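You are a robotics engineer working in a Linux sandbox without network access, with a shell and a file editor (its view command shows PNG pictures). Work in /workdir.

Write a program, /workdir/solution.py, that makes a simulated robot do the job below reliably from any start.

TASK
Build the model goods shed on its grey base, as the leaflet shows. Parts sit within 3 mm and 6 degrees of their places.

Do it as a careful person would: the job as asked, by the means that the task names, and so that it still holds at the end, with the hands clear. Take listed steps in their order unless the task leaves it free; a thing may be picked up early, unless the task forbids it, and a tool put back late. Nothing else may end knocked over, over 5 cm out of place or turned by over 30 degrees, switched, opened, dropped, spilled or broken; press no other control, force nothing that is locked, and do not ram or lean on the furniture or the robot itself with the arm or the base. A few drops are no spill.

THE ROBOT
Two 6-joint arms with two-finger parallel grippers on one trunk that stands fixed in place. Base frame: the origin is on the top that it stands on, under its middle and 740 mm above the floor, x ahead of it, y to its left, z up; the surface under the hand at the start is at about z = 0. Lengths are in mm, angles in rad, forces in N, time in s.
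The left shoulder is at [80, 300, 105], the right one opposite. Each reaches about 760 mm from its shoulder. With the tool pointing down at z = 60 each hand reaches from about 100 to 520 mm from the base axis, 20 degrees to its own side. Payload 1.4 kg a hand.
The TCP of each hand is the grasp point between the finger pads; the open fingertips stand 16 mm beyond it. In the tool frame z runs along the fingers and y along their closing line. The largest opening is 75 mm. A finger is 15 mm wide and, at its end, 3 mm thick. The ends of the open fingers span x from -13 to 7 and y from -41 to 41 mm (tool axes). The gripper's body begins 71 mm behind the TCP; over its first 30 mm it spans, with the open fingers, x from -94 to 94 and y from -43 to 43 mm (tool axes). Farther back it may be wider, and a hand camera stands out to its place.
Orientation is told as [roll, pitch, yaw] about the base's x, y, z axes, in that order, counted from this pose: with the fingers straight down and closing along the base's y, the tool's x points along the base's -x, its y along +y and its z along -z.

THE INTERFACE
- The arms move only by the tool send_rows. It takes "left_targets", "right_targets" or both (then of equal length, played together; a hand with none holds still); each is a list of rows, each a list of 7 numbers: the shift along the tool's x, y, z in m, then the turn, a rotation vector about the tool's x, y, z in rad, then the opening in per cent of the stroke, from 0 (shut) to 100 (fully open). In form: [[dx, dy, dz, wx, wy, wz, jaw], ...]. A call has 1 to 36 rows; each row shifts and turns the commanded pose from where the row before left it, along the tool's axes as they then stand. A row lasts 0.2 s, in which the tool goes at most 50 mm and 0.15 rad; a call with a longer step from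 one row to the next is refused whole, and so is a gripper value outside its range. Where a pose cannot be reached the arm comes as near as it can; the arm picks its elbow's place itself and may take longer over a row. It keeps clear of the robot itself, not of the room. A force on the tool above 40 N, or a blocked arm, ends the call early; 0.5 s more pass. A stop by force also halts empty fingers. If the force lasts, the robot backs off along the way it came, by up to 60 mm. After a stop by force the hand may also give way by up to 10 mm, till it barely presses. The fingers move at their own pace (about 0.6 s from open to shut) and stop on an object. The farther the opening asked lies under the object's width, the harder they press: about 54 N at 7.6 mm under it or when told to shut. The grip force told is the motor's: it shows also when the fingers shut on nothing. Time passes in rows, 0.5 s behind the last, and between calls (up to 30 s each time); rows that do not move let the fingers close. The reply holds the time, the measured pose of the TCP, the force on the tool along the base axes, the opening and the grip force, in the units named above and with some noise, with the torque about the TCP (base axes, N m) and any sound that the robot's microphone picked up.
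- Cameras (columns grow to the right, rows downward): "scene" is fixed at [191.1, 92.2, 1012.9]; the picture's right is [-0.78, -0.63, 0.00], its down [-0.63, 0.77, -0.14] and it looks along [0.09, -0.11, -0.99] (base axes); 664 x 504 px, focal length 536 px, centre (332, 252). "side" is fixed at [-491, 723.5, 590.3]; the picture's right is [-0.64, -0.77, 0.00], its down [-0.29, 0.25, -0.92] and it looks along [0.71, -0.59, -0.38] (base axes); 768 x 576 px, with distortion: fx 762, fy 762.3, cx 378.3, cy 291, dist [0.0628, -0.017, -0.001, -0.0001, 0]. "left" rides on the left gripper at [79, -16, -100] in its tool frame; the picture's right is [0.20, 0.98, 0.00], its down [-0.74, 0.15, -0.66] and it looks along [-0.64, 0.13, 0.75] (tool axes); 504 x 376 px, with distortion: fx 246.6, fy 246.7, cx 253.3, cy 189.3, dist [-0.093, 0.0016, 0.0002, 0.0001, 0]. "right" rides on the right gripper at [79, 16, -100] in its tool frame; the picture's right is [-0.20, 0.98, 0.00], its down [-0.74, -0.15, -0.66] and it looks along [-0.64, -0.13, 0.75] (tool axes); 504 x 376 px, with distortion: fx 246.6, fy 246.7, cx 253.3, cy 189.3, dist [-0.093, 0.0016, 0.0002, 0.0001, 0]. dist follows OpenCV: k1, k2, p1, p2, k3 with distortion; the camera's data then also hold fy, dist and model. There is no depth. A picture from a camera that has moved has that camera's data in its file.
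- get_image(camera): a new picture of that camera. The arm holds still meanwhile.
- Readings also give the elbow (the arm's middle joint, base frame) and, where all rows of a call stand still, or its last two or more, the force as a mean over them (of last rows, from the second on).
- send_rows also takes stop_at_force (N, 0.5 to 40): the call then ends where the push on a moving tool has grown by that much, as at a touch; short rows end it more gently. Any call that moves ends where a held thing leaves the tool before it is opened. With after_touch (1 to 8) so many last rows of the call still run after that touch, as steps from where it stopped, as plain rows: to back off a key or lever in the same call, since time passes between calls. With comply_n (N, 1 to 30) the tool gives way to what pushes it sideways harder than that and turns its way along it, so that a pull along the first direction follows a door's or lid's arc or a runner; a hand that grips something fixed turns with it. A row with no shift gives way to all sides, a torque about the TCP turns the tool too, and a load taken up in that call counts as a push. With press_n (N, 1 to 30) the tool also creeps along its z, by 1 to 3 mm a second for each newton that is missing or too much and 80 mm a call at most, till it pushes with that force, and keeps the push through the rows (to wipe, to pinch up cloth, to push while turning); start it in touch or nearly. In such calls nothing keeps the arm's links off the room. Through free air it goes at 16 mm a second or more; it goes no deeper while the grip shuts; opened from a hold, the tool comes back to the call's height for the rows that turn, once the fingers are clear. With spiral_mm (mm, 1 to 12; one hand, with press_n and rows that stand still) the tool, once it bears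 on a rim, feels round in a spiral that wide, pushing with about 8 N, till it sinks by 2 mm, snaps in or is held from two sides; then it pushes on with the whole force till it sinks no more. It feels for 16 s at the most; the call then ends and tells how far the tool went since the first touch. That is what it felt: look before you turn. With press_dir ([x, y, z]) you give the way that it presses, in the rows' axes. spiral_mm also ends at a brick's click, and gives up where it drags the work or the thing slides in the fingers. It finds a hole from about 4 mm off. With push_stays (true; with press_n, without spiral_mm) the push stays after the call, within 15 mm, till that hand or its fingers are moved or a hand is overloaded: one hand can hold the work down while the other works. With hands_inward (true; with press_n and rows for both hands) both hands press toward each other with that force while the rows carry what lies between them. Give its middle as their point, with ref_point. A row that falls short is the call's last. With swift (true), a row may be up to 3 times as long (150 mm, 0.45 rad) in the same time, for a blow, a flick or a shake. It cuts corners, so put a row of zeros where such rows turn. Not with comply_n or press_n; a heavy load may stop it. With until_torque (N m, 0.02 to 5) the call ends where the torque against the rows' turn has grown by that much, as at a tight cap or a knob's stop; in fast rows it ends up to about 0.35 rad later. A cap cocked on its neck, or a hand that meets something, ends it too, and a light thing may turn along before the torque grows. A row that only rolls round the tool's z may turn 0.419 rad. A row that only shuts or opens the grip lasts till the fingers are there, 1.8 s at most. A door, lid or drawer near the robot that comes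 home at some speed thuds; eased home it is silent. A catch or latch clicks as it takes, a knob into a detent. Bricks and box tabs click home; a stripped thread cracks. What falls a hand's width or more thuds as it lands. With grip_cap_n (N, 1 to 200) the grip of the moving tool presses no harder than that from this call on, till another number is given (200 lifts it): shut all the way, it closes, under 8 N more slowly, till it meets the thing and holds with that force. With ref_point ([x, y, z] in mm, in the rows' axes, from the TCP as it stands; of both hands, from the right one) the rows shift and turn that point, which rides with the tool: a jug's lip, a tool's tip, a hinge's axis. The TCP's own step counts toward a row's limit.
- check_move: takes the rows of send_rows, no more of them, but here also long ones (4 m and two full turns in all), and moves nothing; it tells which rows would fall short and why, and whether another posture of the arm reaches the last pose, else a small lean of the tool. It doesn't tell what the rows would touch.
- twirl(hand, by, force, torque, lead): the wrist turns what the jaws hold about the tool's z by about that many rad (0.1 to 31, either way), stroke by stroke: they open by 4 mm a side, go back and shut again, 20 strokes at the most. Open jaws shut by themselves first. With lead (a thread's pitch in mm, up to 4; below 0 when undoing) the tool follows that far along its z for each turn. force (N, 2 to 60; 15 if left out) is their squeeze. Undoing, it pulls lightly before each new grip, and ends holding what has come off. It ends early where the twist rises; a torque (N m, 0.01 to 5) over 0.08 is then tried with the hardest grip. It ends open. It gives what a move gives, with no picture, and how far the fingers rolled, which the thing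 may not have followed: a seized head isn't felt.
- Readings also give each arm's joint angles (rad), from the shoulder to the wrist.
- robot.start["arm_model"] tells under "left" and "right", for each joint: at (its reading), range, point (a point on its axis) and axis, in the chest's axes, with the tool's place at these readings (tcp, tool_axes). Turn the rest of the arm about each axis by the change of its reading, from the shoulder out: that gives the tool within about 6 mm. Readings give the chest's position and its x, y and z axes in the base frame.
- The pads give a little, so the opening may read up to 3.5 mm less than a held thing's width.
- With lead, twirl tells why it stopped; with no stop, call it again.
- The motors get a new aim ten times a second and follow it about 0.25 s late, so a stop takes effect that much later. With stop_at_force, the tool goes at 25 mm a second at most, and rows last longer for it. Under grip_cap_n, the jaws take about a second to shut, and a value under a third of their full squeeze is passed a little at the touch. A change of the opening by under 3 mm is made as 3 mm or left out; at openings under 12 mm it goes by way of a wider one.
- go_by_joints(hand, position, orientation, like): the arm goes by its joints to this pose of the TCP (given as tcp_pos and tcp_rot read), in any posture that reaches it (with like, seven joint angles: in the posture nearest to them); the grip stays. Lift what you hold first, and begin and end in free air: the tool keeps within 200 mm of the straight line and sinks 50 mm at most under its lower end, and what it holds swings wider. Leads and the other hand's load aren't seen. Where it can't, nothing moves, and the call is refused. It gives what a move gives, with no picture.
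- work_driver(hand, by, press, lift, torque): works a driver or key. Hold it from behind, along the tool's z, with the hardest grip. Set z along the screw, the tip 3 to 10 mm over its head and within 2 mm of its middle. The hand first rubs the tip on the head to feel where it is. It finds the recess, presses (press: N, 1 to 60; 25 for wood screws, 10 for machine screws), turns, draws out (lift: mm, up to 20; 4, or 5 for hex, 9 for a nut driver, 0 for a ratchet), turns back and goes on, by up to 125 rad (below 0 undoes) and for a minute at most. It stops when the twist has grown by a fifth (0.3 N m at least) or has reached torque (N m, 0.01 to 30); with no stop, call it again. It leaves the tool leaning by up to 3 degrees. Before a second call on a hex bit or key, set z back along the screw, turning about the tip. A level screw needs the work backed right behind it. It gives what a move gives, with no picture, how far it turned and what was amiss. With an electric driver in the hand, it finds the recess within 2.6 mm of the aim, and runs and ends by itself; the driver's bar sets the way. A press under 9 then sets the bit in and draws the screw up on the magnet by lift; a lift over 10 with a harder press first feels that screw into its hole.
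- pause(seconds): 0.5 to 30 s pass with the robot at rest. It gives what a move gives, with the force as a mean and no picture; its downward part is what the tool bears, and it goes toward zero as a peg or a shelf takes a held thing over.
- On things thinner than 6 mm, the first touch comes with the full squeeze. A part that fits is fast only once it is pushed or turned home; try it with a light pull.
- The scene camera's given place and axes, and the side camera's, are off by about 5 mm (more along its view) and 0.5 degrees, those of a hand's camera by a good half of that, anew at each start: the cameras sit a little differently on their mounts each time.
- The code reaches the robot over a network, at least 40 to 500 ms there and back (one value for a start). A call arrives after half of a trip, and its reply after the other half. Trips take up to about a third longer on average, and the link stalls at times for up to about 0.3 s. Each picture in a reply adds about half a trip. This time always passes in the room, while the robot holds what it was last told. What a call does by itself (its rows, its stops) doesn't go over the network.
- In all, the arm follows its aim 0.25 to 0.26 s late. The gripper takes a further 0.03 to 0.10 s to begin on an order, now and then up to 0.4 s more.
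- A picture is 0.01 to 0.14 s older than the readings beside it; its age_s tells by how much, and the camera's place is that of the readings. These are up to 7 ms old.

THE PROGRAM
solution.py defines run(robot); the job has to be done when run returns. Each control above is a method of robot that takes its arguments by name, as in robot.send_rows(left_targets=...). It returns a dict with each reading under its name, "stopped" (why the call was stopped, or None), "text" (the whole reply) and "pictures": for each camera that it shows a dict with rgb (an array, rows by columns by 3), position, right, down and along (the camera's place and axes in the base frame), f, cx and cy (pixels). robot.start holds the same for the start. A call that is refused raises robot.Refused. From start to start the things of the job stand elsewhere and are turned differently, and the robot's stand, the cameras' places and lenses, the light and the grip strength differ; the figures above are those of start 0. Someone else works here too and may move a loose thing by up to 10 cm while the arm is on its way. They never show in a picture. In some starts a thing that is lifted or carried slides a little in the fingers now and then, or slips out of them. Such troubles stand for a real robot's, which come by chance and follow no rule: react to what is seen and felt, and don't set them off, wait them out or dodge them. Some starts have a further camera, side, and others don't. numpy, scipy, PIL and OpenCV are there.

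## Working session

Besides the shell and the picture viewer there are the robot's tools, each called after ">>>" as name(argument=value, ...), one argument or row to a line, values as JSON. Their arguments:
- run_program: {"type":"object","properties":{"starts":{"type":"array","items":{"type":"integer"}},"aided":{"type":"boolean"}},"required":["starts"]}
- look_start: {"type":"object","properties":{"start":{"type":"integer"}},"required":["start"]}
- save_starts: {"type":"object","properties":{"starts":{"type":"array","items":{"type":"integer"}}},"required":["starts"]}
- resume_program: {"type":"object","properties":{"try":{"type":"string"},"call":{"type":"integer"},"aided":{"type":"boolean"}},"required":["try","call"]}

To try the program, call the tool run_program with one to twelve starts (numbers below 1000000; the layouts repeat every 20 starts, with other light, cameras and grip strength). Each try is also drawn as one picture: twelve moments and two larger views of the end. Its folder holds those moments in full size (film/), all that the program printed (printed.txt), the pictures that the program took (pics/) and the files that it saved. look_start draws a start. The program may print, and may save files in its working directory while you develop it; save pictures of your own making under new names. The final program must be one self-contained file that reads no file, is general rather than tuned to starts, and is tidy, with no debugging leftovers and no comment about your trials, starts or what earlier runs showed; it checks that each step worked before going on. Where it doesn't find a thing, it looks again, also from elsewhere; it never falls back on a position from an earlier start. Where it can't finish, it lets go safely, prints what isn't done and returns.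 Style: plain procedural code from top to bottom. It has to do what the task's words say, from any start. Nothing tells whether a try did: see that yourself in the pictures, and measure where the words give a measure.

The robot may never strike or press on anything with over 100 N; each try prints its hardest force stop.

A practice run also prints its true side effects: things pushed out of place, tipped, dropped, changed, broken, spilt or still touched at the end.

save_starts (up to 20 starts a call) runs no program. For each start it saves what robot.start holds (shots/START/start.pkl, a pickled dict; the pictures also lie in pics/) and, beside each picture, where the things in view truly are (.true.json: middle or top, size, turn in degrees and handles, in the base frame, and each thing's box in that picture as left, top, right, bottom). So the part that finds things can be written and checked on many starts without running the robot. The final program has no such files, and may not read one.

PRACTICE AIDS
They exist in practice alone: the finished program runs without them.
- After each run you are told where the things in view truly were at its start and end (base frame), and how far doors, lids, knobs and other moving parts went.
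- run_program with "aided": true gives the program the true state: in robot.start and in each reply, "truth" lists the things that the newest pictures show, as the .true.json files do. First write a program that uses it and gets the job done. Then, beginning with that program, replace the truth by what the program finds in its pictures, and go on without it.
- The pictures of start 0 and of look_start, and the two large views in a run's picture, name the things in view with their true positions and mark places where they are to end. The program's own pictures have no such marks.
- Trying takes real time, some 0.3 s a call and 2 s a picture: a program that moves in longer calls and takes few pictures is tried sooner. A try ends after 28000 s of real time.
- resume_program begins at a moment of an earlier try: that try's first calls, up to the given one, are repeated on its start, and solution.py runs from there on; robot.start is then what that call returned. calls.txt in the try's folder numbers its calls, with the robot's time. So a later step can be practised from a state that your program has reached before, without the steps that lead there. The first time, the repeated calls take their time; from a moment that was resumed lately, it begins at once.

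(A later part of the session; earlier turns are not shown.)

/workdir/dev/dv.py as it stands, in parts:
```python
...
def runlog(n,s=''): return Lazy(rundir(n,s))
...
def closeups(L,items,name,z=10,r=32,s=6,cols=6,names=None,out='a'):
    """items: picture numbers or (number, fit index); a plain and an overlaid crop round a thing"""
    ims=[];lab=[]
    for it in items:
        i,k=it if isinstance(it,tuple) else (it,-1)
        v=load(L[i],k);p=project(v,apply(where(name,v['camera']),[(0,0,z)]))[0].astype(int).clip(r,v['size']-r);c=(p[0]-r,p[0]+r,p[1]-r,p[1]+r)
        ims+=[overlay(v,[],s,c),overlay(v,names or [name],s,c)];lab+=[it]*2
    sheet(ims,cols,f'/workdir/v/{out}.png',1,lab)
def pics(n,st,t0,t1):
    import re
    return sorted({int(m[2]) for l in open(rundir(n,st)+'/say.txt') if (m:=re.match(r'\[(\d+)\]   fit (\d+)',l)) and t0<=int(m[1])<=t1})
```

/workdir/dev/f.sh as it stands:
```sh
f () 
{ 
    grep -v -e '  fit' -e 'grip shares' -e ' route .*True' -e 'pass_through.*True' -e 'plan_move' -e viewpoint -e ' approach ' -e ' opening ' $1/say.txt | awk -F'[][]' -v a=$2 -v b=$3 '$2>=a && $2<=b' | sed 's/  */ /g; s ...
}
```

View /workdir/v/a.png

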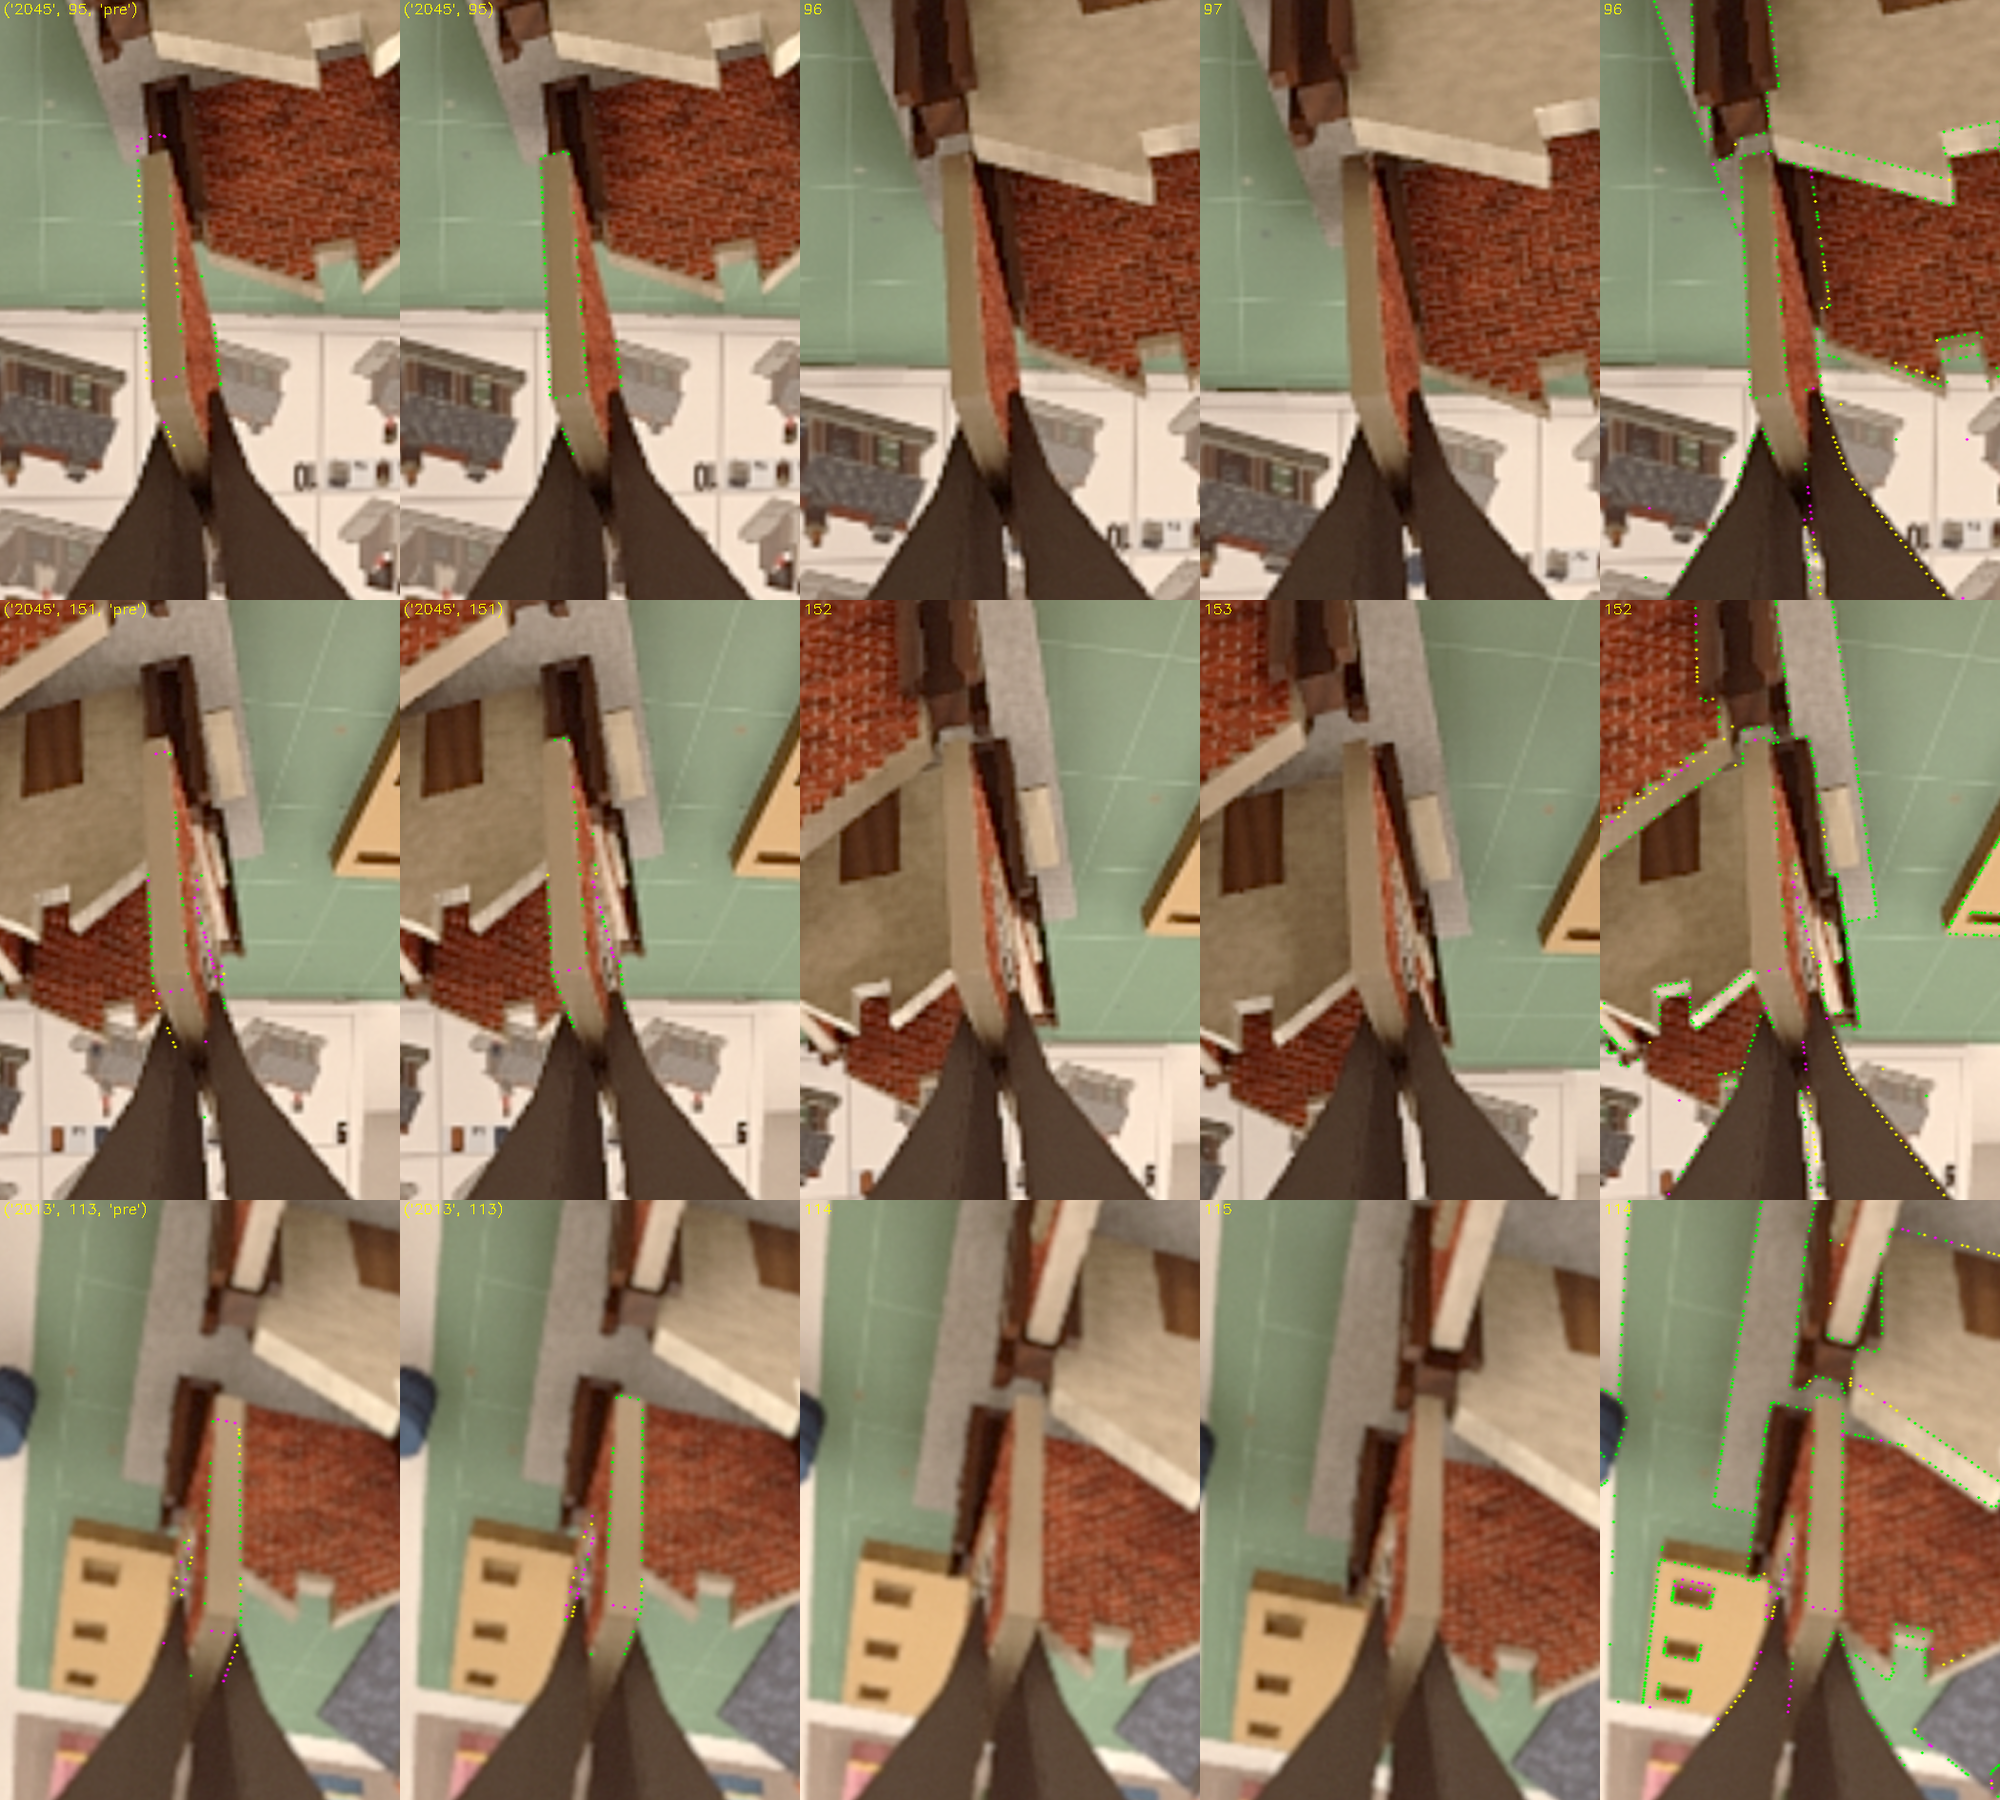

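```bash
cd /workdir/runs; . ../dev/f.sh; f 031_start2046 1540 1745 | grep -v -e ' way ' | cut -c1-150; echo; f 031_start2046 1005 1065 | cut -c1-125; grep -e approach -e opening 031_start2046/say.txt | awk -F'[][]' '$2>=1005 && $2<=1065' | sed 's/  */ /g' | cut -c1-110
```

```text
[1545] grip [-0.97 0. 1.19 -0. 0.12 -0. ] [0.5 0.15 0.53 0.3 0.26 0.4 ]
[1549] take right pot -> True 15.1s
[1550] carry pot [73. 30.] -1.2 39
[1557] seen True [ 0.71 -1.54 35.48 0.49 0.19 -0.08] 35.6 [0.49 0.24 0.43] grip [-0.94 -0.01 1.23 0.01 0.12 -0.01]
[1561] seen True [ 0.97 0.13 10.38 0.09 0.37 -0.02] 10.4 [0.48 0.19 0.47] grip [-1.01 0. 1.19 -0. 0.1 0. ]
[1566] lowered, by readings [-0.54 -0.02 -0.67 0.3 -0.47 -0.2 ] -0.6 [0. 0.] 0
[1567] NOTE slid [ 0. -0.22 -0.22 -0.22 0.31 -0.22] [ 3.01 0. 8.21 -0. -0.75 -0. ]
[1568] seen True [-0.07 -0.22 -9.06 0.24 -1.31 -0.12] -8.9 [1.6 0.23 0.79] grip [ 2.01 0.01 9.39 -0.01 -0.64 0. ]
[1568] TAPS pot 1
[1568] insert right pot chimney -> True 19.2s
[1577] share pot 0.67
[1577] spot pot -> True 0.1s
[1583] gauged pot right [ 98. -103. 281.] [-0.74 0.09 -8.85 0.01 -1.18 -0.16] [1.83 0.87 1.68]
[1599] gauged pot left [-91. -1. 262.] [-0.21 0.28 -9.27 -0.17 -1.17 -0.18] [0.99 0.75 0.58]
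[1613] gauged pot right [184. 39. 240.] [-0.22 0.23 -9.31 -0.17 -1.18 -0.17] [0.95 0.65 0.39]
[1621] gauged pot right [ -36. -142. 208.] [-0.26 0.28 -9.32 -0.21 -1.01 -0.17] [0.93 0.63 0.38]
[1629] gauged pot right [158. 12. 277.] [-0.38 0.28 -9.3 -0.24 -0.71 -0.14] [0.9 0.62 0.36]
[1629] gauge pot chimney -> None 51.6s
[1629] seated? pot True [-0.38 0.28 -9.3 -0.24 -0.71 -0.14] [0.9 0.62 0.36 1.72 2.84 1.86]
[1629] STEP pot right 0.01 tilt 20 [-0.53 -3.03 27.46] 13.3 0.61 chimney [ 0. 0. 36.] 0
[1635] share pot 0.57
[1635] spot pot -> True 0.1s
[1663] grip [ 2.9 0.08 5.43 -0.01 0.86 -0. ] [0.96 0.15 0.74 0.3 1.71 0.4 ]
[1666] take right pot -> True 37.4s
[1667] carry pot [10. 20.] -0.6 39
[1675] share chimney 0.87
[1675] spot chimney -> True 0.1s
[1675] seen True [-1.16 -0.86 22.16 -0.8 -0.05 0.46] 22.3 [0.31 1.1 0.58] grip [ 2.78 0.08 5.49 -0.01 0.86 0. ]
[1680] seen True [-0.68 -0.9 7.63 -0.8 -0.13 0.24] 7.7 [0.32 1.1 0.58] grip [ 2.76 0.08 5.52 -0.01 0.86 0. ]
[1685] lowered, by readings [ 0.56 -1.18 -5.74 -0.47 -0.22 0.04] -5.7 [0. 0.] 0
[1686] seen True [ 0.43 -1.56 -5.66 -0.56 -0.36 0.61] -5.6 [0.34 1.15 0.59] grip [ 2.76 0.08 5.52 -0.01 0.86 0. ]
[1686] TAPS pot 1
[1686] insert right pot chimney -> True 19.8s
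[1694] share pot 0.28
[1694] spot pot -> False 0.1s
[1707] share pot 0.21
[1707] spot pot -> False 0.1s
[1720] share pot 0.35
[1720] spot pot -> False 0.1s
[1720] inspect pot -> False 26.1s
[1740] found pot [(0.02, array([ 262., -427., 4.]), array([0.79, 0.5 , 0.35])), (0.02, array([ 286., -420., 13.]), array([-0.92, -0.2 , -0.33])), (0.0

[1007] STEP beam left 0.0 tilt 20 [-72.62 0. 20.19] 10 0.5 None [162.41 71.11 0. ] 0
[1010] way None [20. 2.] -0.4 0
[1030] take left beam -> False 23.1s
[1031] way None [ 0. 26.] -0.2 0
[1035] share beam 0.81
[1035] spot beam -> True 0.1s
[1035] inspect beam -> True 5.0s
[1035] locate beam -> True 5.0s
[1035] seated? beam True [ 224.61 -249. -97.47 -0.13 -0.05 -85. ] [0.48 0.7 0.38 0.1 0.09 0.28]
[1041] STEP beam left 0.0 tilt 40 [-76.68 0. 17.84] 10 0.51 None [440.75 -69.34 0. ] 0
[1044] way None [24. 4.] -0.5 0
[1061] take left beam -> False 20.5s
[1062] way None [ 6. 21.] -0.1 0
[1014] approach 23 [ 3.05 4.74 3.36 -0.84 0.68 -0.4 ] [0.83 0.27 0.62 0.28 0.2 0.2 ]
[1016] approach 23 [-4.09 -0.2 -1.49 -0.02 -0.5 -0.04] [0.51 0.27 0.56 0.29 0.19 0.18]
[1018] approach 23 [-3.73 -0.29 -1.39 -0.01 -0.41 -0.04] [0.5 0.23 0.53 0.29 0.19 0.16]
[1018] approach 0 [ 3.94 -0.29 20.13 -0.01 -0.41 -0.04] [0.5 0.23 0.53 0.29 0.19 0.16]
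[1020] approach 0 [ 3.64 -0.8 5.92 -0.22 1.09 0.25] [0.72 0.25 0.54 0.3 0.2 0.17]
[1022] approach 0 [ 4.68 -0.09 5.17 -0.33 0.98 0.32] [0.8 0.26 0.54 0.31 0.21 0.17]
[1024] approach 0 [ 4.28 0.01 5.18 -0.32 0.94 0.34] [0.79 0.23 0.52 0.31 0.2 0.16]
[1026] approach 0 [ 4.89 1.31 3.86 -0.53 0.74 0.2 ] [0.86 0.26 0.55 0.32 0.21 0.17]
[1028] opening 24.8 10
[1048] approach 25 [-7.09 0.22 -5.84 0.74 -1.22 -0.4 ] [0.76 0.29 0.51 0.3 0.21 0.22]
[1050] approach 25 [-4.17 0.26 -1.83 0.28 -0.73 -0.26] [0.74 0.26 0.46 0.3 0.19 0.19]
[1052] approach 25 [-4.26 0.08 -1.88 0.29 -0.75 -0.24] [0.72 0.21 0.41 0.3 0.16 0.16]
[1052] approach 0 [11.69 -0.08 17.64 0.29 -0.75 -0.24] [0.72 0.21 0.41 0.3 0.16 0.16]
[1053] approach 0 [-5.35 -2.16 1.86 0.34 -1.73 -0.48] [0.56 0.29 0.42 0.23 0.17 0.18]
[1055] approach 0 [-5.36 -2.16 1.93 0.34 -1.76 -0.46] [0.54 0.3 0.42 0.23 0.17 0.18]
[1056] approach 0 [-5.35 -2.16 1.93 0.34 -1.75 -0.47] [0.53 0.26 0.39 0.22 0.17 0.17]
[1058] approach 0 [-5.34 -2.19 1.94 0.33 -1.66 -0.48] [0.53 0.29 0.42 0.22 0.18 0.18]
[1059] opening 25.0 10
```

View /workdir/runs/031_start2046/film.png

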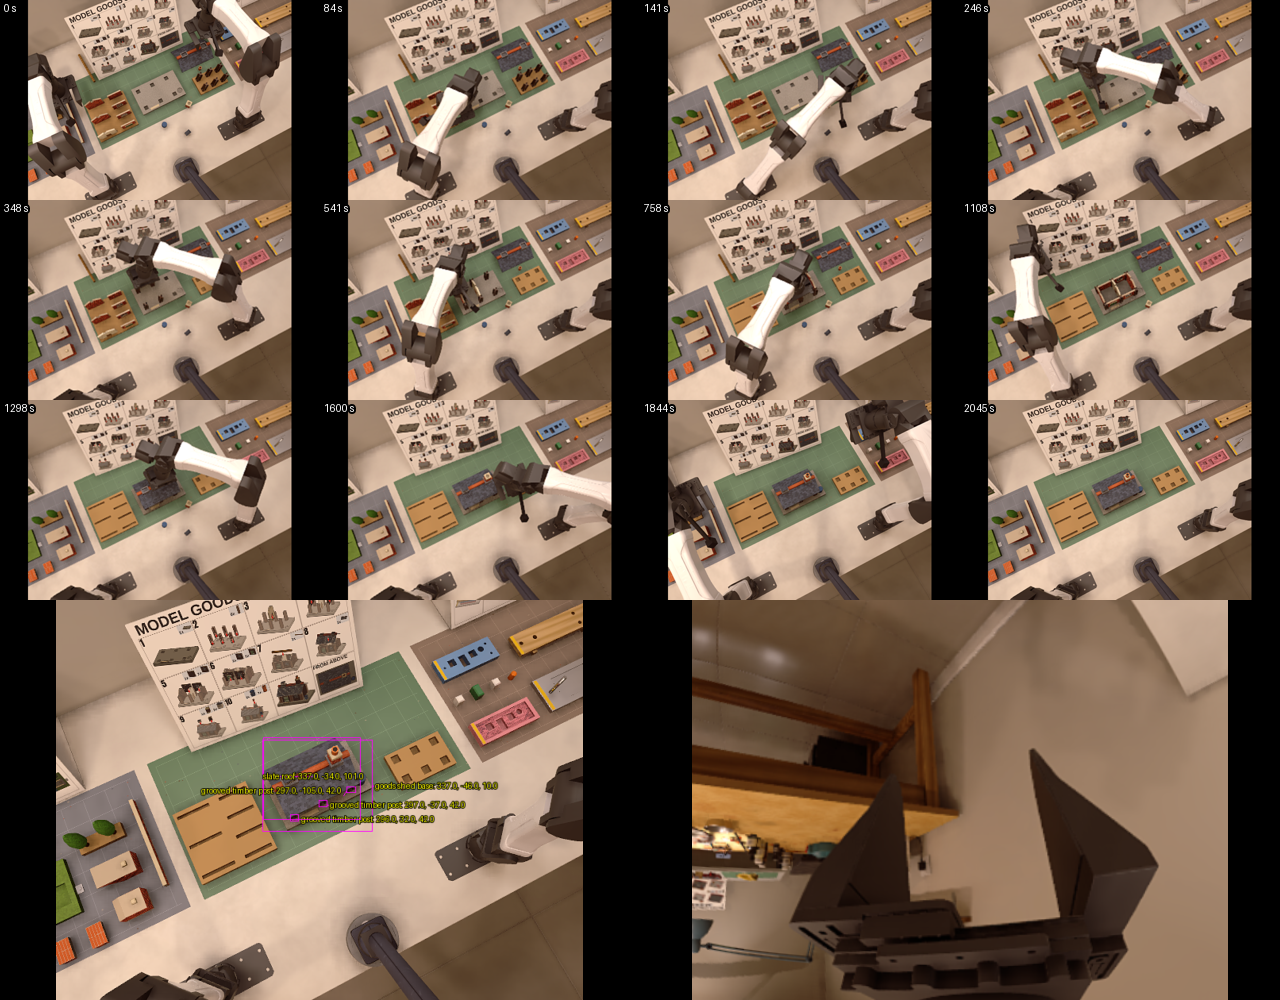

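```bash
cd /workdir/dev; cat > t36.py <<'E'
from dv import *
L=runlog(31,'2046');idx=pics(31,'2046',1535,1630);print(idx)
closeups(L,[idx[0],idx[2],idx[3],idx[4],(idx[5],0),idx[5],idx[6],idx[7],idx[8],idx[9],idx[10]],'pot',z=12,r=26,s=6,cols=6,names=['pot','chimney'])
E
OMP_NUM_THREADS=1 python t36.py
```

```text
[215, 216, 217, 218, 219, 220, 221, 222, 223, 224, 225]
```

View /workdir/v/a.png

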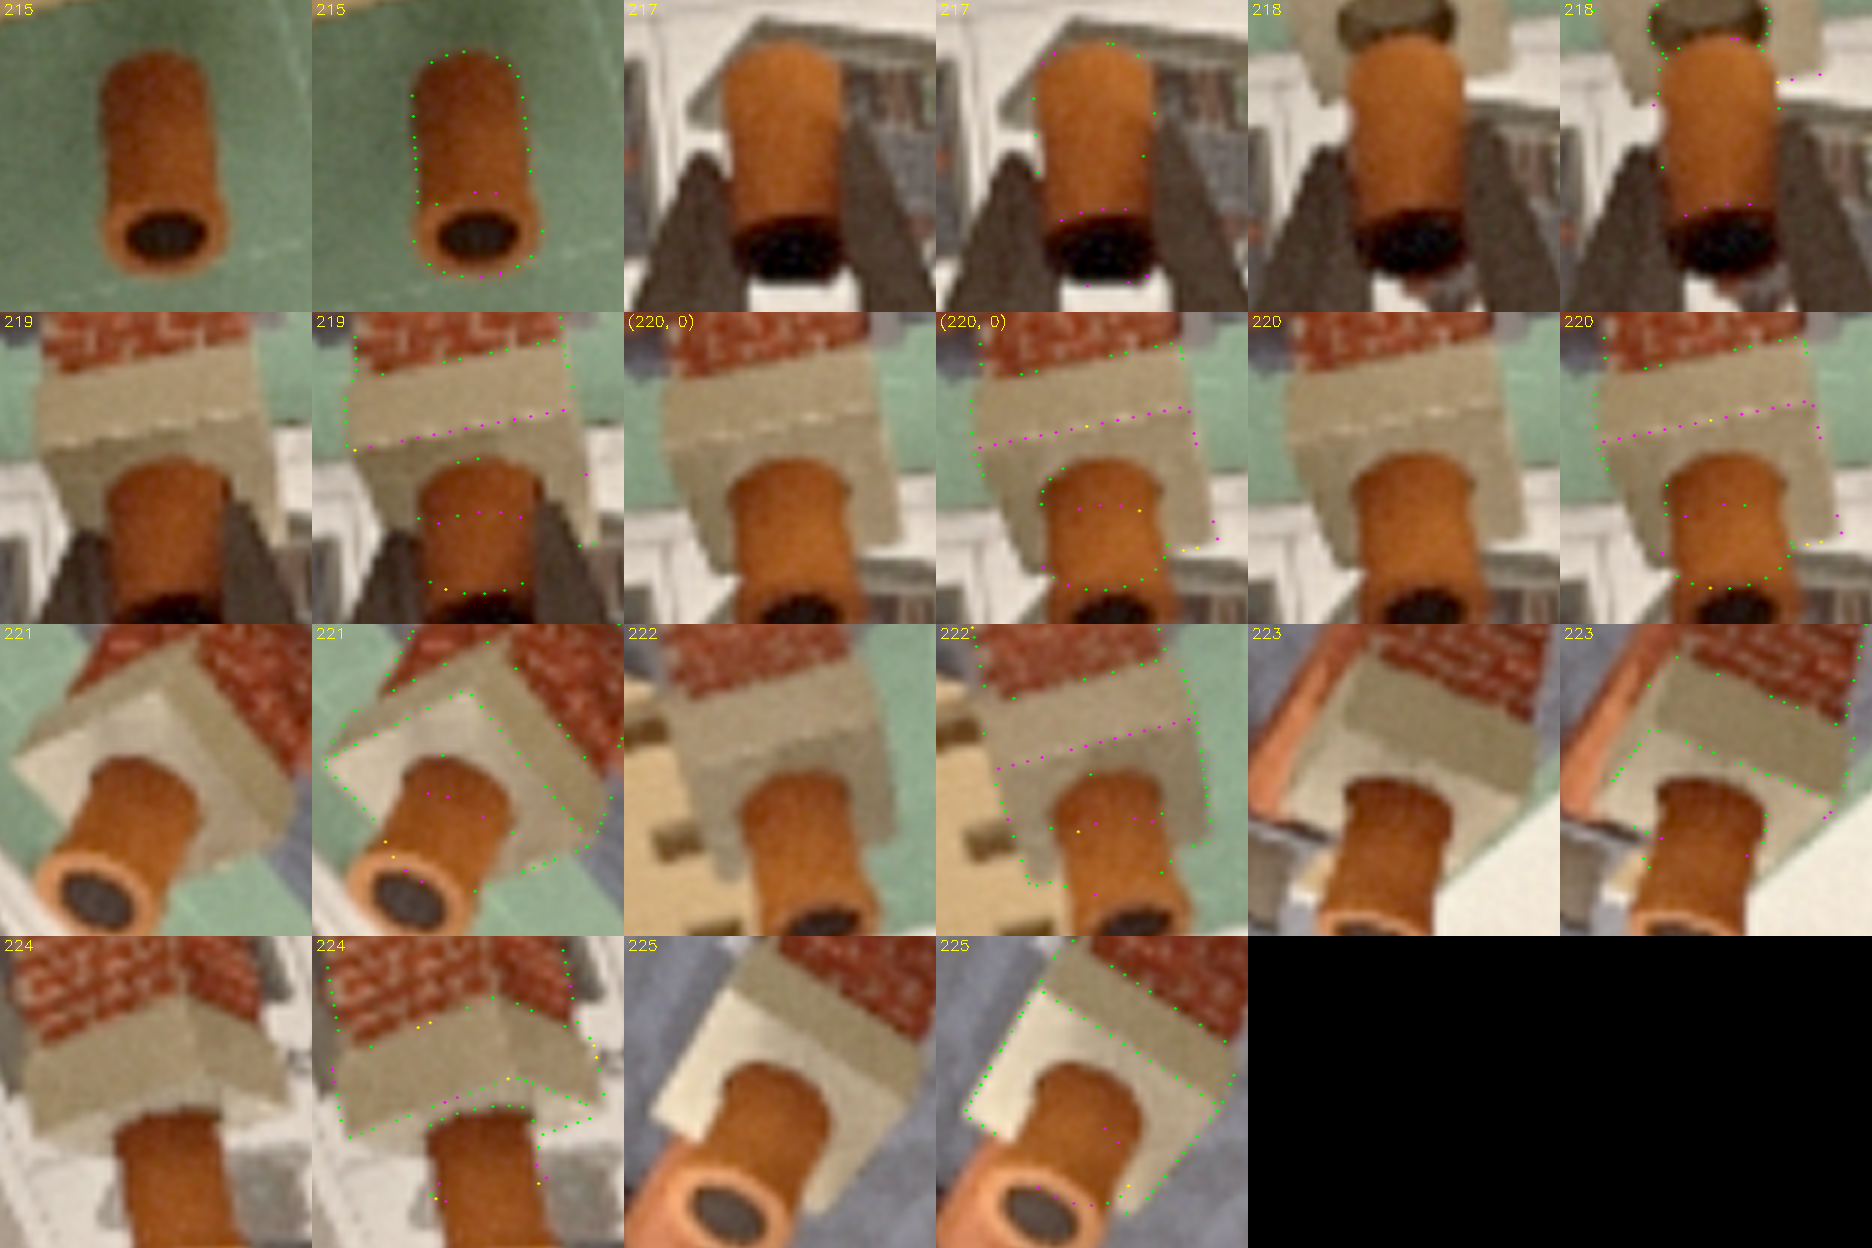

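```bash
cd /workdir/runs; for s in 2030 2045; do grep -e gauged -e 'TAPS' 031_start$s/say.txt | sed -n '/TAPS beam/,$p' | sed 's/  */ /g; s/gauged//' | cut -c1-120; done
```

```text
[910] TAPS beam 1
[928]  beam right [ 1. -132. 275.] [-0.43 -0.21 0.2 0.01 0.08 0.46] [0.51 0.49 0.59]
[942]  beam left [-142. 57. 268.] [-0.55 -0.2 0.13 -0.18 -0.12 0.29] [0.22 0.31 0.31]
[987] TAPS roof 1
[1053] TAPS roof 2
[1067]  roof right [ 57. -164. 287.] [ 0.8 0.01 -0.13 0.04 0.05 -0.22] [0.29 0.49 0.43]
[1073]  roof right [132. 60. 293.] [ 0.69 0.21 -0.33 -0.01 0.02 -0.22] [0.18 0.23 0.27]
[1106] TAPS chimney 1
[1149] TAPS chimney 1
[1160]  chimney right [141. -9. 286.] [ 1.15 -0.73 1.65 -0.72 0.15 -0.25] [0.63 0.42 0.77]
[1167]  chimney right [ 53. -139. 259.] [ 0.4 -0.65 0.49 -0.67 -0.04 -0.46] [0.32 0.35 0.24]
[1199] TAPS vent 1
[1211]  vent right [ 51. -40. 267.] [-0.41 0.12 0.26 0.65 0.33 0.29] [1.38 0.8 1.33]
[1226]  vent left [-178. -52. 262.] [-0.39 0.11 0.26 0.67 0.29 0.25] [0.53 0.55 0.28]
[1232]  vent left [-115. -144. 223.] [-0.1 0.04 0.25 0.58 -0.13 0.41] [0.41 0.53 0.23]
[1249]  vent right [-48. 62. 310.] [-0.11 0.02 0.26 0.48 -0.14 0.44] [0.41 0.53 0.23]
[1303] TAPS barrel 2
[1316]  barrel right [233. -32. 127.] [-0.21 -0.3 0.52 -1.12 -0.66 -0.3 ] [0.78 1.37 0.96]
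[1324]  barrel right [ 127. -195. 174.] [-0.37 -0.16 0.34 -1.34 -0.5 -0.35] [0.34 0.43 0.28]
[1332]  barrel right [ 89. 8. 220.] [-0.26 -0.2 0.23 -1.54 -0.48 -0.44] [0.33 0.41 0.22]
[1365] TAPS pot 1
[1377]  pot right [124. -78. 292.] [-0.33 0.33 -0.58 0.96 -0.07 -0.29] [1.2 1.1 1.42]
[1382]  pot right [185. 21. 253.] [ 0.02 -0.1 -0.15 0.69 -0.06 -0.3 ] [0.53 0.38 0.43]
[1396]  pot left [-93. 10. 270.] [-0.07 -0.19 -0.29 0.31 -0.12 -0.23] [0.5 0.3 0.29]
[1401]  pot left [-88. -74. 254.] [ 0.15 -0.29 -0.23 0.15 -0.43 -0.1 ] [0.43 0.28 0.28]
[1415]  roof right [ 41. -161. 281.] [ 0.69 -0.05 -0.02 0.11 -0.11 -0.17] [0.24 0.39 0.35]
[1422]  roof right [176. -50. 252.] [ 0.62 0.18 -0.25 -0.02 -0.04 -0.08] [0.2 0.22 0.25]
[1395] TAPS beam 1
[1460] TAPS beam 2
[1476]  beam left [ 32. -143. 263.] [ 0.6 -1. 1.03 -1.03 0.76 -0.24] [0.28 0.68 0.78]
[1492]  beam right [ 29. 178. 231.] [ 0.49 -1.29 0.52 -0.65 0.11 0.35] [0.18 0.37 0.26]
[1507]  beam left [-130. -154. 197.] [ 0.51 -1.34 0.45 -1.04 0.1 0.33] [0.18 0.36 0.22]
[1617] TAPS roof 2
[1633]  roof right [130. 96. 288.] [ 1.12 1.12 0.02 0.03 0.12 -0.37] [0.43 0.35 0.51]
[1648]  roof left [ -56. -229. 259.] [ 1.16 0.95 -0.21 0.04 -0.01 -0.24] [0.18 0.24 0.25]
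[1696] TAPS chimney 1
[1709]  chimney right [137. 34. 287.] [-0.69 1.05 0.96 0.38 0.46 -0.31] [0.47 0.51 0.74]
[1714]  chimney right [ 91. 116. 268.] [-0.44 0.73 0.29 0.61 0.26 -0.18] [0.37 0.29 0.35]
[1750] TAPS vent 1
[1762]  vent right [ 48. 47. 266.] [-0.59 -0.08 -0.34 -0.15 0.48 -0.05] [1.3 0.8 1.35]
[1776]  vent left [ -98. -139. 249.] [-0.26 0.37 0.34 0.3 0.75 -0.38] [0.4 0.54 0.24]
[1789]  vent right [-23. 121. 259.] [-0.25 0.29 0.3 0.02 0.73 -0.33] [0.37 0.5 0.19]
[1796]  vent right [ 49. -72. 252.] [-0.22 0.34 0.28 0.07 0.71 -0.36] [0.31 0.42 0.17]
[1837] TAPS barrel 1
[1861]  barrel left [ 36. -212. 161.] [ 0.26 -0.24 -0.63 0.76 -0.86 -0.15] [1.51 0.58 0.94]
[1876]  barrel right [191. -48. 274.] [ 0.51 -0.13 -0.4 0.78 -0.79 -0.23] [0.46 0.44 0.35]
[1882]  barrel right [191. 172. 222.] [ 0.41 -0.15 -0.32 0.77 -0.46 -0.16] [0.44 0.4 0.28]
[1939] TAPS pot 2
[1951]  pot right [157. 31. 294.] [-0.37 -0.41 -0.4 -0.84 0.05 -0.3 ] [0.48 1.42 1.31]
[1956]  pot right [ 86. 127. 270.] [-0.38 -0.19 -0.23 -1.03 0.25 -0.34] [0.41 0.51 0.42]
[1961]  pot right [ 21. 96. 319.] [-0.43 0.04 -0.06 -1.01 0.31 -0.5 ] [0.4 0.4 0.33]
[1966]  roof right [ 81. 167. 282.] [-1.01 0.9 -0.09 0.12 -0.05 0.24] [0.38 0.46 0.52]
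[1974]  roof right [123. -42. 310.] [-1.36 0.6 -0.43 0.21 0.06 0.07] [0.21 0.21 0.29]
```

```bash
cd /workdir/runs; . ../dev/f.sh; f 031_start2045 1290 1402 | grep -v -e ' way ' | cut -c1-130; echo; f 031_start2013 1105 1275 | grep -v -e ' way ' | cut -c1-130
```

```text
[1291] lowered, by readings [ 1.1 0.49 -0.19 0.06 0.04 -0.05] -0.2 [0. 0.] -1
[1292] seen True [ 1.67 0.34 0.36 0.05 0.02 -0.06] 0.4 [0.7 0.22 0.63] grip [-0.32 -0.01 1.17 -0.03 0.03 0.01]
[1292] TAPS window 2 1
[1292] insert right window 2 base -> True 31.2s
[1299] share window 2 0.86
[1299] spot window 2 -> True 0.1s
[1299] seated? window 2 True [ 1.19 -0.33 -0.31 -0.57 0.15 -0.42] [1.43 0.75 0.94 0.71 1.28 0.41]
[1299] build_step window 2 -> True 268.2s
[1300] CHECKPOINT 13 clock 1258.8
[1300] seated? beam True [300.44 196.08 -98.08 0.02 -0. 2.91] [0.31 0.39 0.23 0.08 0.05 0.08]
[1300] STEP beam left 0.33 tilt 30 [35.25 0. 19.19] 10 0.58 base [-10. 0. 98.] 0
[1319] grip [ 0.64 0. 0.73 -0. 0.03 0.01] [1. 0.15 1.01 0.3 0.35 0.4 ]
[1323] take left beam -> True 22.2s
[1324] carry beam [33. 15.] -0.0 18
[1334] seen True [10.83 11.13 36.75 1.09 0.58 -0.4 ] 37.6 [1.3 0.41 0.72] grip [ 0.65 0. 0.79 -0. 0.03 0.01]
[1341] seen True [ 2.1 12.58 33.32 0.75 -1.06 -0.66] 34.8 [1.3 0.4 0.72] grip [ 0.68 0. 0.78 -0. 0.03 0.01]
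[1349] lowered, by readings [ 0.09 13.25 30.38 -0.14 -1.17 -0.68] 31.9 [0. 0.] 0
[1350] seen True [ 0.5 13.87 31.15 -0.1 -1.27 -0.74] 32.8 [1.32 0.45 0.73] grip [ 0.67 0. 0.78 -0. 0.02 0.01]
[1361] seen True [ 0.03 14.01 29.56 2.17 -0.46 -0.52] 30.4 [1.35 0.44 0.84] grip [ 0.67 0. 0.79 -0. 0.02 0.01]
[1368] lowered, by readings [-0.73 14.53 28.32 0.58 -0.9 -0.51] 29.6 [-0.2 -2.5] 0
[1369] seen True [-0.46 14.93 28.41 0.62 -1.03 -0.54] 29.8 [1.35 0.46 0.84] grip [ 0.67 0. 0.79 -0. 0.02 0.01]
[1369] NOTE unseen or blocked beam 2 29.83345582429908
[1369] insert left beam base -> False 46.3s
[1374] NOTE aside beam
[1376] carry beam [ 3. 17.] 0.0 0
[1387] NOTE slid [0.06 0.3 0.27 0.18 0.08 0.05] [ 1.78 -0.09 4.86 -0.14 -12.2 -0.33]
[1387] seen True [ 1.95 -3.87 24.58 -0.47 -11.48 0.93] 39.7 [3.56 1.81 1.44] grip [ 2.49 -0.09 5.58 -0.14 -12.1 -0.32]
[1391] seen True [ 0.79 -2.13 14.03 -0.43 -0.53 0.08] 14.8 [3.53 1.79 1.15] grip [ 2.47 -0.08 5.73 -0.15 -12.5 -0.27]
[1394] lowered, by readings [-0.48 0.26 1.34 0.14 0.31 -0.13] 1.8 [0. 0.] 0
[1395] seen True [-0.15 0.42 1.9 0.12 0.46 -0.19] 2.5 [3.56 1.79 1.05] grip [ 2.4 -0.08 5.65 -0.13 -12.38 -0.22]
[1395] TAPS beam 1
[1395] insert left beam -> True 20.6s
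[1399] share beam 0.57
[1399] spot beam -> False 0.1s

[1116] grip [-0.85 0.01 0.42 -0. 0.13 -0. ] [0.66 0.15 0.66 0.3 0.26 0.4 ]
[1119] take left beam -> True 16.3s
[1120] carry beam [57. 29.] -1.0 2
[1129] seen True [ 1.15 0.95 42.35 0.36 -0.11 0.03] 42.5 [0.41 0.24 0.57] grip [-0.46 0.04 0.39 -0.04 0.1 -0.01]
[1132] seen True [ 0.5 -1.08 17.41 -0.07 0. -0.2 ] 17.4 [0.37 0.21 0.6 ] grip [-0.46 0.03 0.45 -0.04 0.08 -0.07]
[1136] lowered, by readings [ 0.17 -0.37 3.82 -0.07 -0.11 -0.23] 4.0 [0. 0.] 0
[1137] seen True [-0.07 -0.07 3.86 -0.07 -0.1 -0.19] 4.0 [0.37 0.2 0.63] grip [-0.44 0.03 0.39 -0.03 0.07 -0.08]
[1140] lowered, by readings [-1.01 -0.57 -0.01 -0.01 0.06 -0.08] 0.1 [0. 0.] 0
[1142] seen True [-1.11 -0.58 0.18 -0.03 -0.03 -0.18] 0.2 [0.37 0.19 0.65] grip [-0.44 0.04 0.32 -0.05 0.05 -0.06]
[1149] seen True [ 1.02 -0.27 17.71 0.09 -0.14 -0.11] 17.9 [0.44 0.21 0.76] grip [-0.46 0.04 0.38 -0.04 -0. -0.07]
[1153] lowered, by readings [ 3.17 1.65 9.71 0.31 -1.22 0.08] 11.4 [0.44 0.23] 0
[1154] seen True [ 3.32 1.53 9.56 0.3 -1.32 0.03] 11.3 [0.43 0.2 0.77] grip [-0.38 0.04 0.32 -0.04 -0.03 -0.06]
[1162] seen True [-0.59 0.81 17.63 -0.03 -0.1 0.19] 17.8 [0.45 0.22 0.85] grip [-0.34 0.04 0.42 -0.04 -0.14 -0.09]
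[1166] lowered, by readings [-1.35 -0.44 2.88 -0.17 -0.03 -0.08] 2.9 [-0.88 -0.38] 0
[1167] seen True [-1.42 -0.34 2.13 -0.1 0.05 -0.09] 2.2 [0.43 0.21 0.81] grip [-0.25 0.05 0.33 -0.04 -0.22 -0.11]
[1174] seen True [ 0.1 -0.63 17.21 0.16 -0.38 -0.23] 17.7 [0.44 0.22 0.85] grip [-0.27 0.05 0.33 -0.04 -0.36 -0.14]
[1177] lowered, by readings [-0.68 -0.17 5.16 0.12 0.16 -0. ] 5.4 [-0.32 -0.25] 0
[1179] seen True [-0.58 -0.62 4.71 -0.05 0.19 0.03] 5.0 [0.43 0.21 0.82] grip [-0.19 0.05 0.29 -0.05 -0.38 -0.16]
[1181] lowered, by readings [-1.87 -1.14 0.07 0.12 -0.05 0.07] 0.1 [-0.32 -0.25] 0
[1183] seen True [-1.65 -0.82 0.42 0.21 0.04 0.02] 0.5 [0.43 0.21 0.82] grip [-0.19 0.05 0.25 -0.04 -0.42 -0.15]
[1190] seen True [ 0.79 -0.26 17.02 -0.14 -0.01 0.17] 17.0 [0.45 0.23 0.88] grip [-0.25 0.05 0.31 -0.03 -0.51 -0.18]
[1194] lowered, by readings [ 0.52 0.18 4.24 0.04 0.07 -0.25] 4.3 [0.34 0.08] 0
[1195] seen True [ 0.59 -0.27 3.41 -0.14 0.12 -0.37] 3.6 [0.43 0.22 0.85] grip [-0.18 0.04 0.29 -0.02 -0.51 -0.19]
[1199] lowered, by readings [-0.57 0.16 0.19 0.32 -0.36 -0.06] 0.7 [0.34 0.08] 0
[1200] seen True [-0.43 -0.11 0.6 0.37 -0.16 -0.04] 0.8 [0.43 0.22 0.85] grip [-0.14 0.04 0.31 -0.02 -0.48 -0.22]
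[1200] TAPS beam 5
[1200] insert left beam base -> True 80.8s
[1206] share beam 0.63
[1206] spot beam -> True 0.1s
[1211] gauged beam left [ -89. -117. 266.] [-1.06 -0. 0.32 0.74 -0.02 -0.27] [0.21 0.71 0.95]
[1218] share beam 0.32
[1218] spot beam -> False 0.1s
[1218] gauged beam left [-82. 47. 315.] [-1.01 0.07 0.21 0.68 -0.12 -0.35] [0.19 0.43 0.54]
[1234] share beam 0.89
[1234] spot beam -> True 0.1s
[1234] gauged beam right [123. -92. 258.] [-0.07 0.26 0.17 1.2 -0.1 -0.22] [0.32 0.44 0.51]
[1249] gauged beam left [-142. 41. 281.] [-0.03 0.06 0.36 1.04 -0.04 -0.18] [0.23 0.28 0.3 ]
[1249] gauge beam base -> None 43.2s
[1249] seated? beam True [-0.03 0.06 0.36 1.04 -0.04 -0.18] [0.23 0.28 0.3 1.26 0.3 0.18]
[1249] build_step beam -> True 146.6s
[1250] CHECKPOINT 14 clock 1315.5
[1250] seated? roof True [207.58 139.33 -75.28 0.07 0.02 0.66] [0.16 0.16 0.17 0.05 0.04 0.05]
[1250] STEP roof right 0.74 tilt 10 [50.87 -0. 50.92] 27.8 0.75 base [-10. 0. 75.] 0
[1270] grip [ 0.48 0. 0.05 -0. 0.12 0. ] [0.53 0.15 0.55 0.3 0.23 0.4 ]
[1272] NOTE dropped roof [ 424.84 -201.74 54.43] stopped in row 8 (right hand): the held thing left the tool; the commanded pose i
[1273] take right roof -> True 22.1s
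```

```bash
cd /workdir; wc -l dev/src/*.py; ls dev; ls runs | tail -20
```

```text
   85 dev/src/a_math.py
  127 dev/src/b_shapes.py
  112 dev/src/c_parts.py
  103 dev/src/d_map.py
  253 dev/src/e_vision.py
  216 dev/src/f_arms.py
  159 dev/src/g_plan.py
  110 dev/src/h_find.py
   99 dev/src/h_gone.py
  275 dev/src/h_look.py
  148 dev/src/i_grasp.py
  276 dev/src/j_build.py
   16 dev/src/k_run.py
 1979 total
__pycache__
a.txt
b.txt
build.sh
bundle.py
camu.py
core.py
diag.py
dv.py
e1.py
e31.py
ed.py
ed1.py
expl.py
f.sh
final.py
fitshape.py
g9.pkl
g9b.pkl
g9c.pkl
kin.py
lab.py
main_chk.py
main_dev.py
main_drop.py
mk.py
old
par.json
par2.json
plan.py
plan2.py
reg.pkl
res.py
resid.py
s9.pkl
sca.pkl
scb.pkl
shp.py
slide.py
sm.sh
src
src_030
t1.py
t10.py
t11.py
t12.py
t13.py
t14.py
t15.py
t16.py
t17.py
t18.py
t19.py
t2.py
t20.py
t21.py
t3.py
t30.py
t31.py
t32.py
t33.py
t34.py
t35.py
t36.py
t37.py
t4.py
t5.py
t6.py
t7.py
t8.py
t9.py
trail.pkl
027_start13004
027_start14007
027_start15009
028_start2000
028_start2001
028_start2002
028_start2003
028_start2004
028_start2005
028_start2006
028_start2007
028_start2008
028_start2009
029_start0
030_start2010
030_start2025
031_start2013
031_start2030
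031_start2045
031_start2046
```

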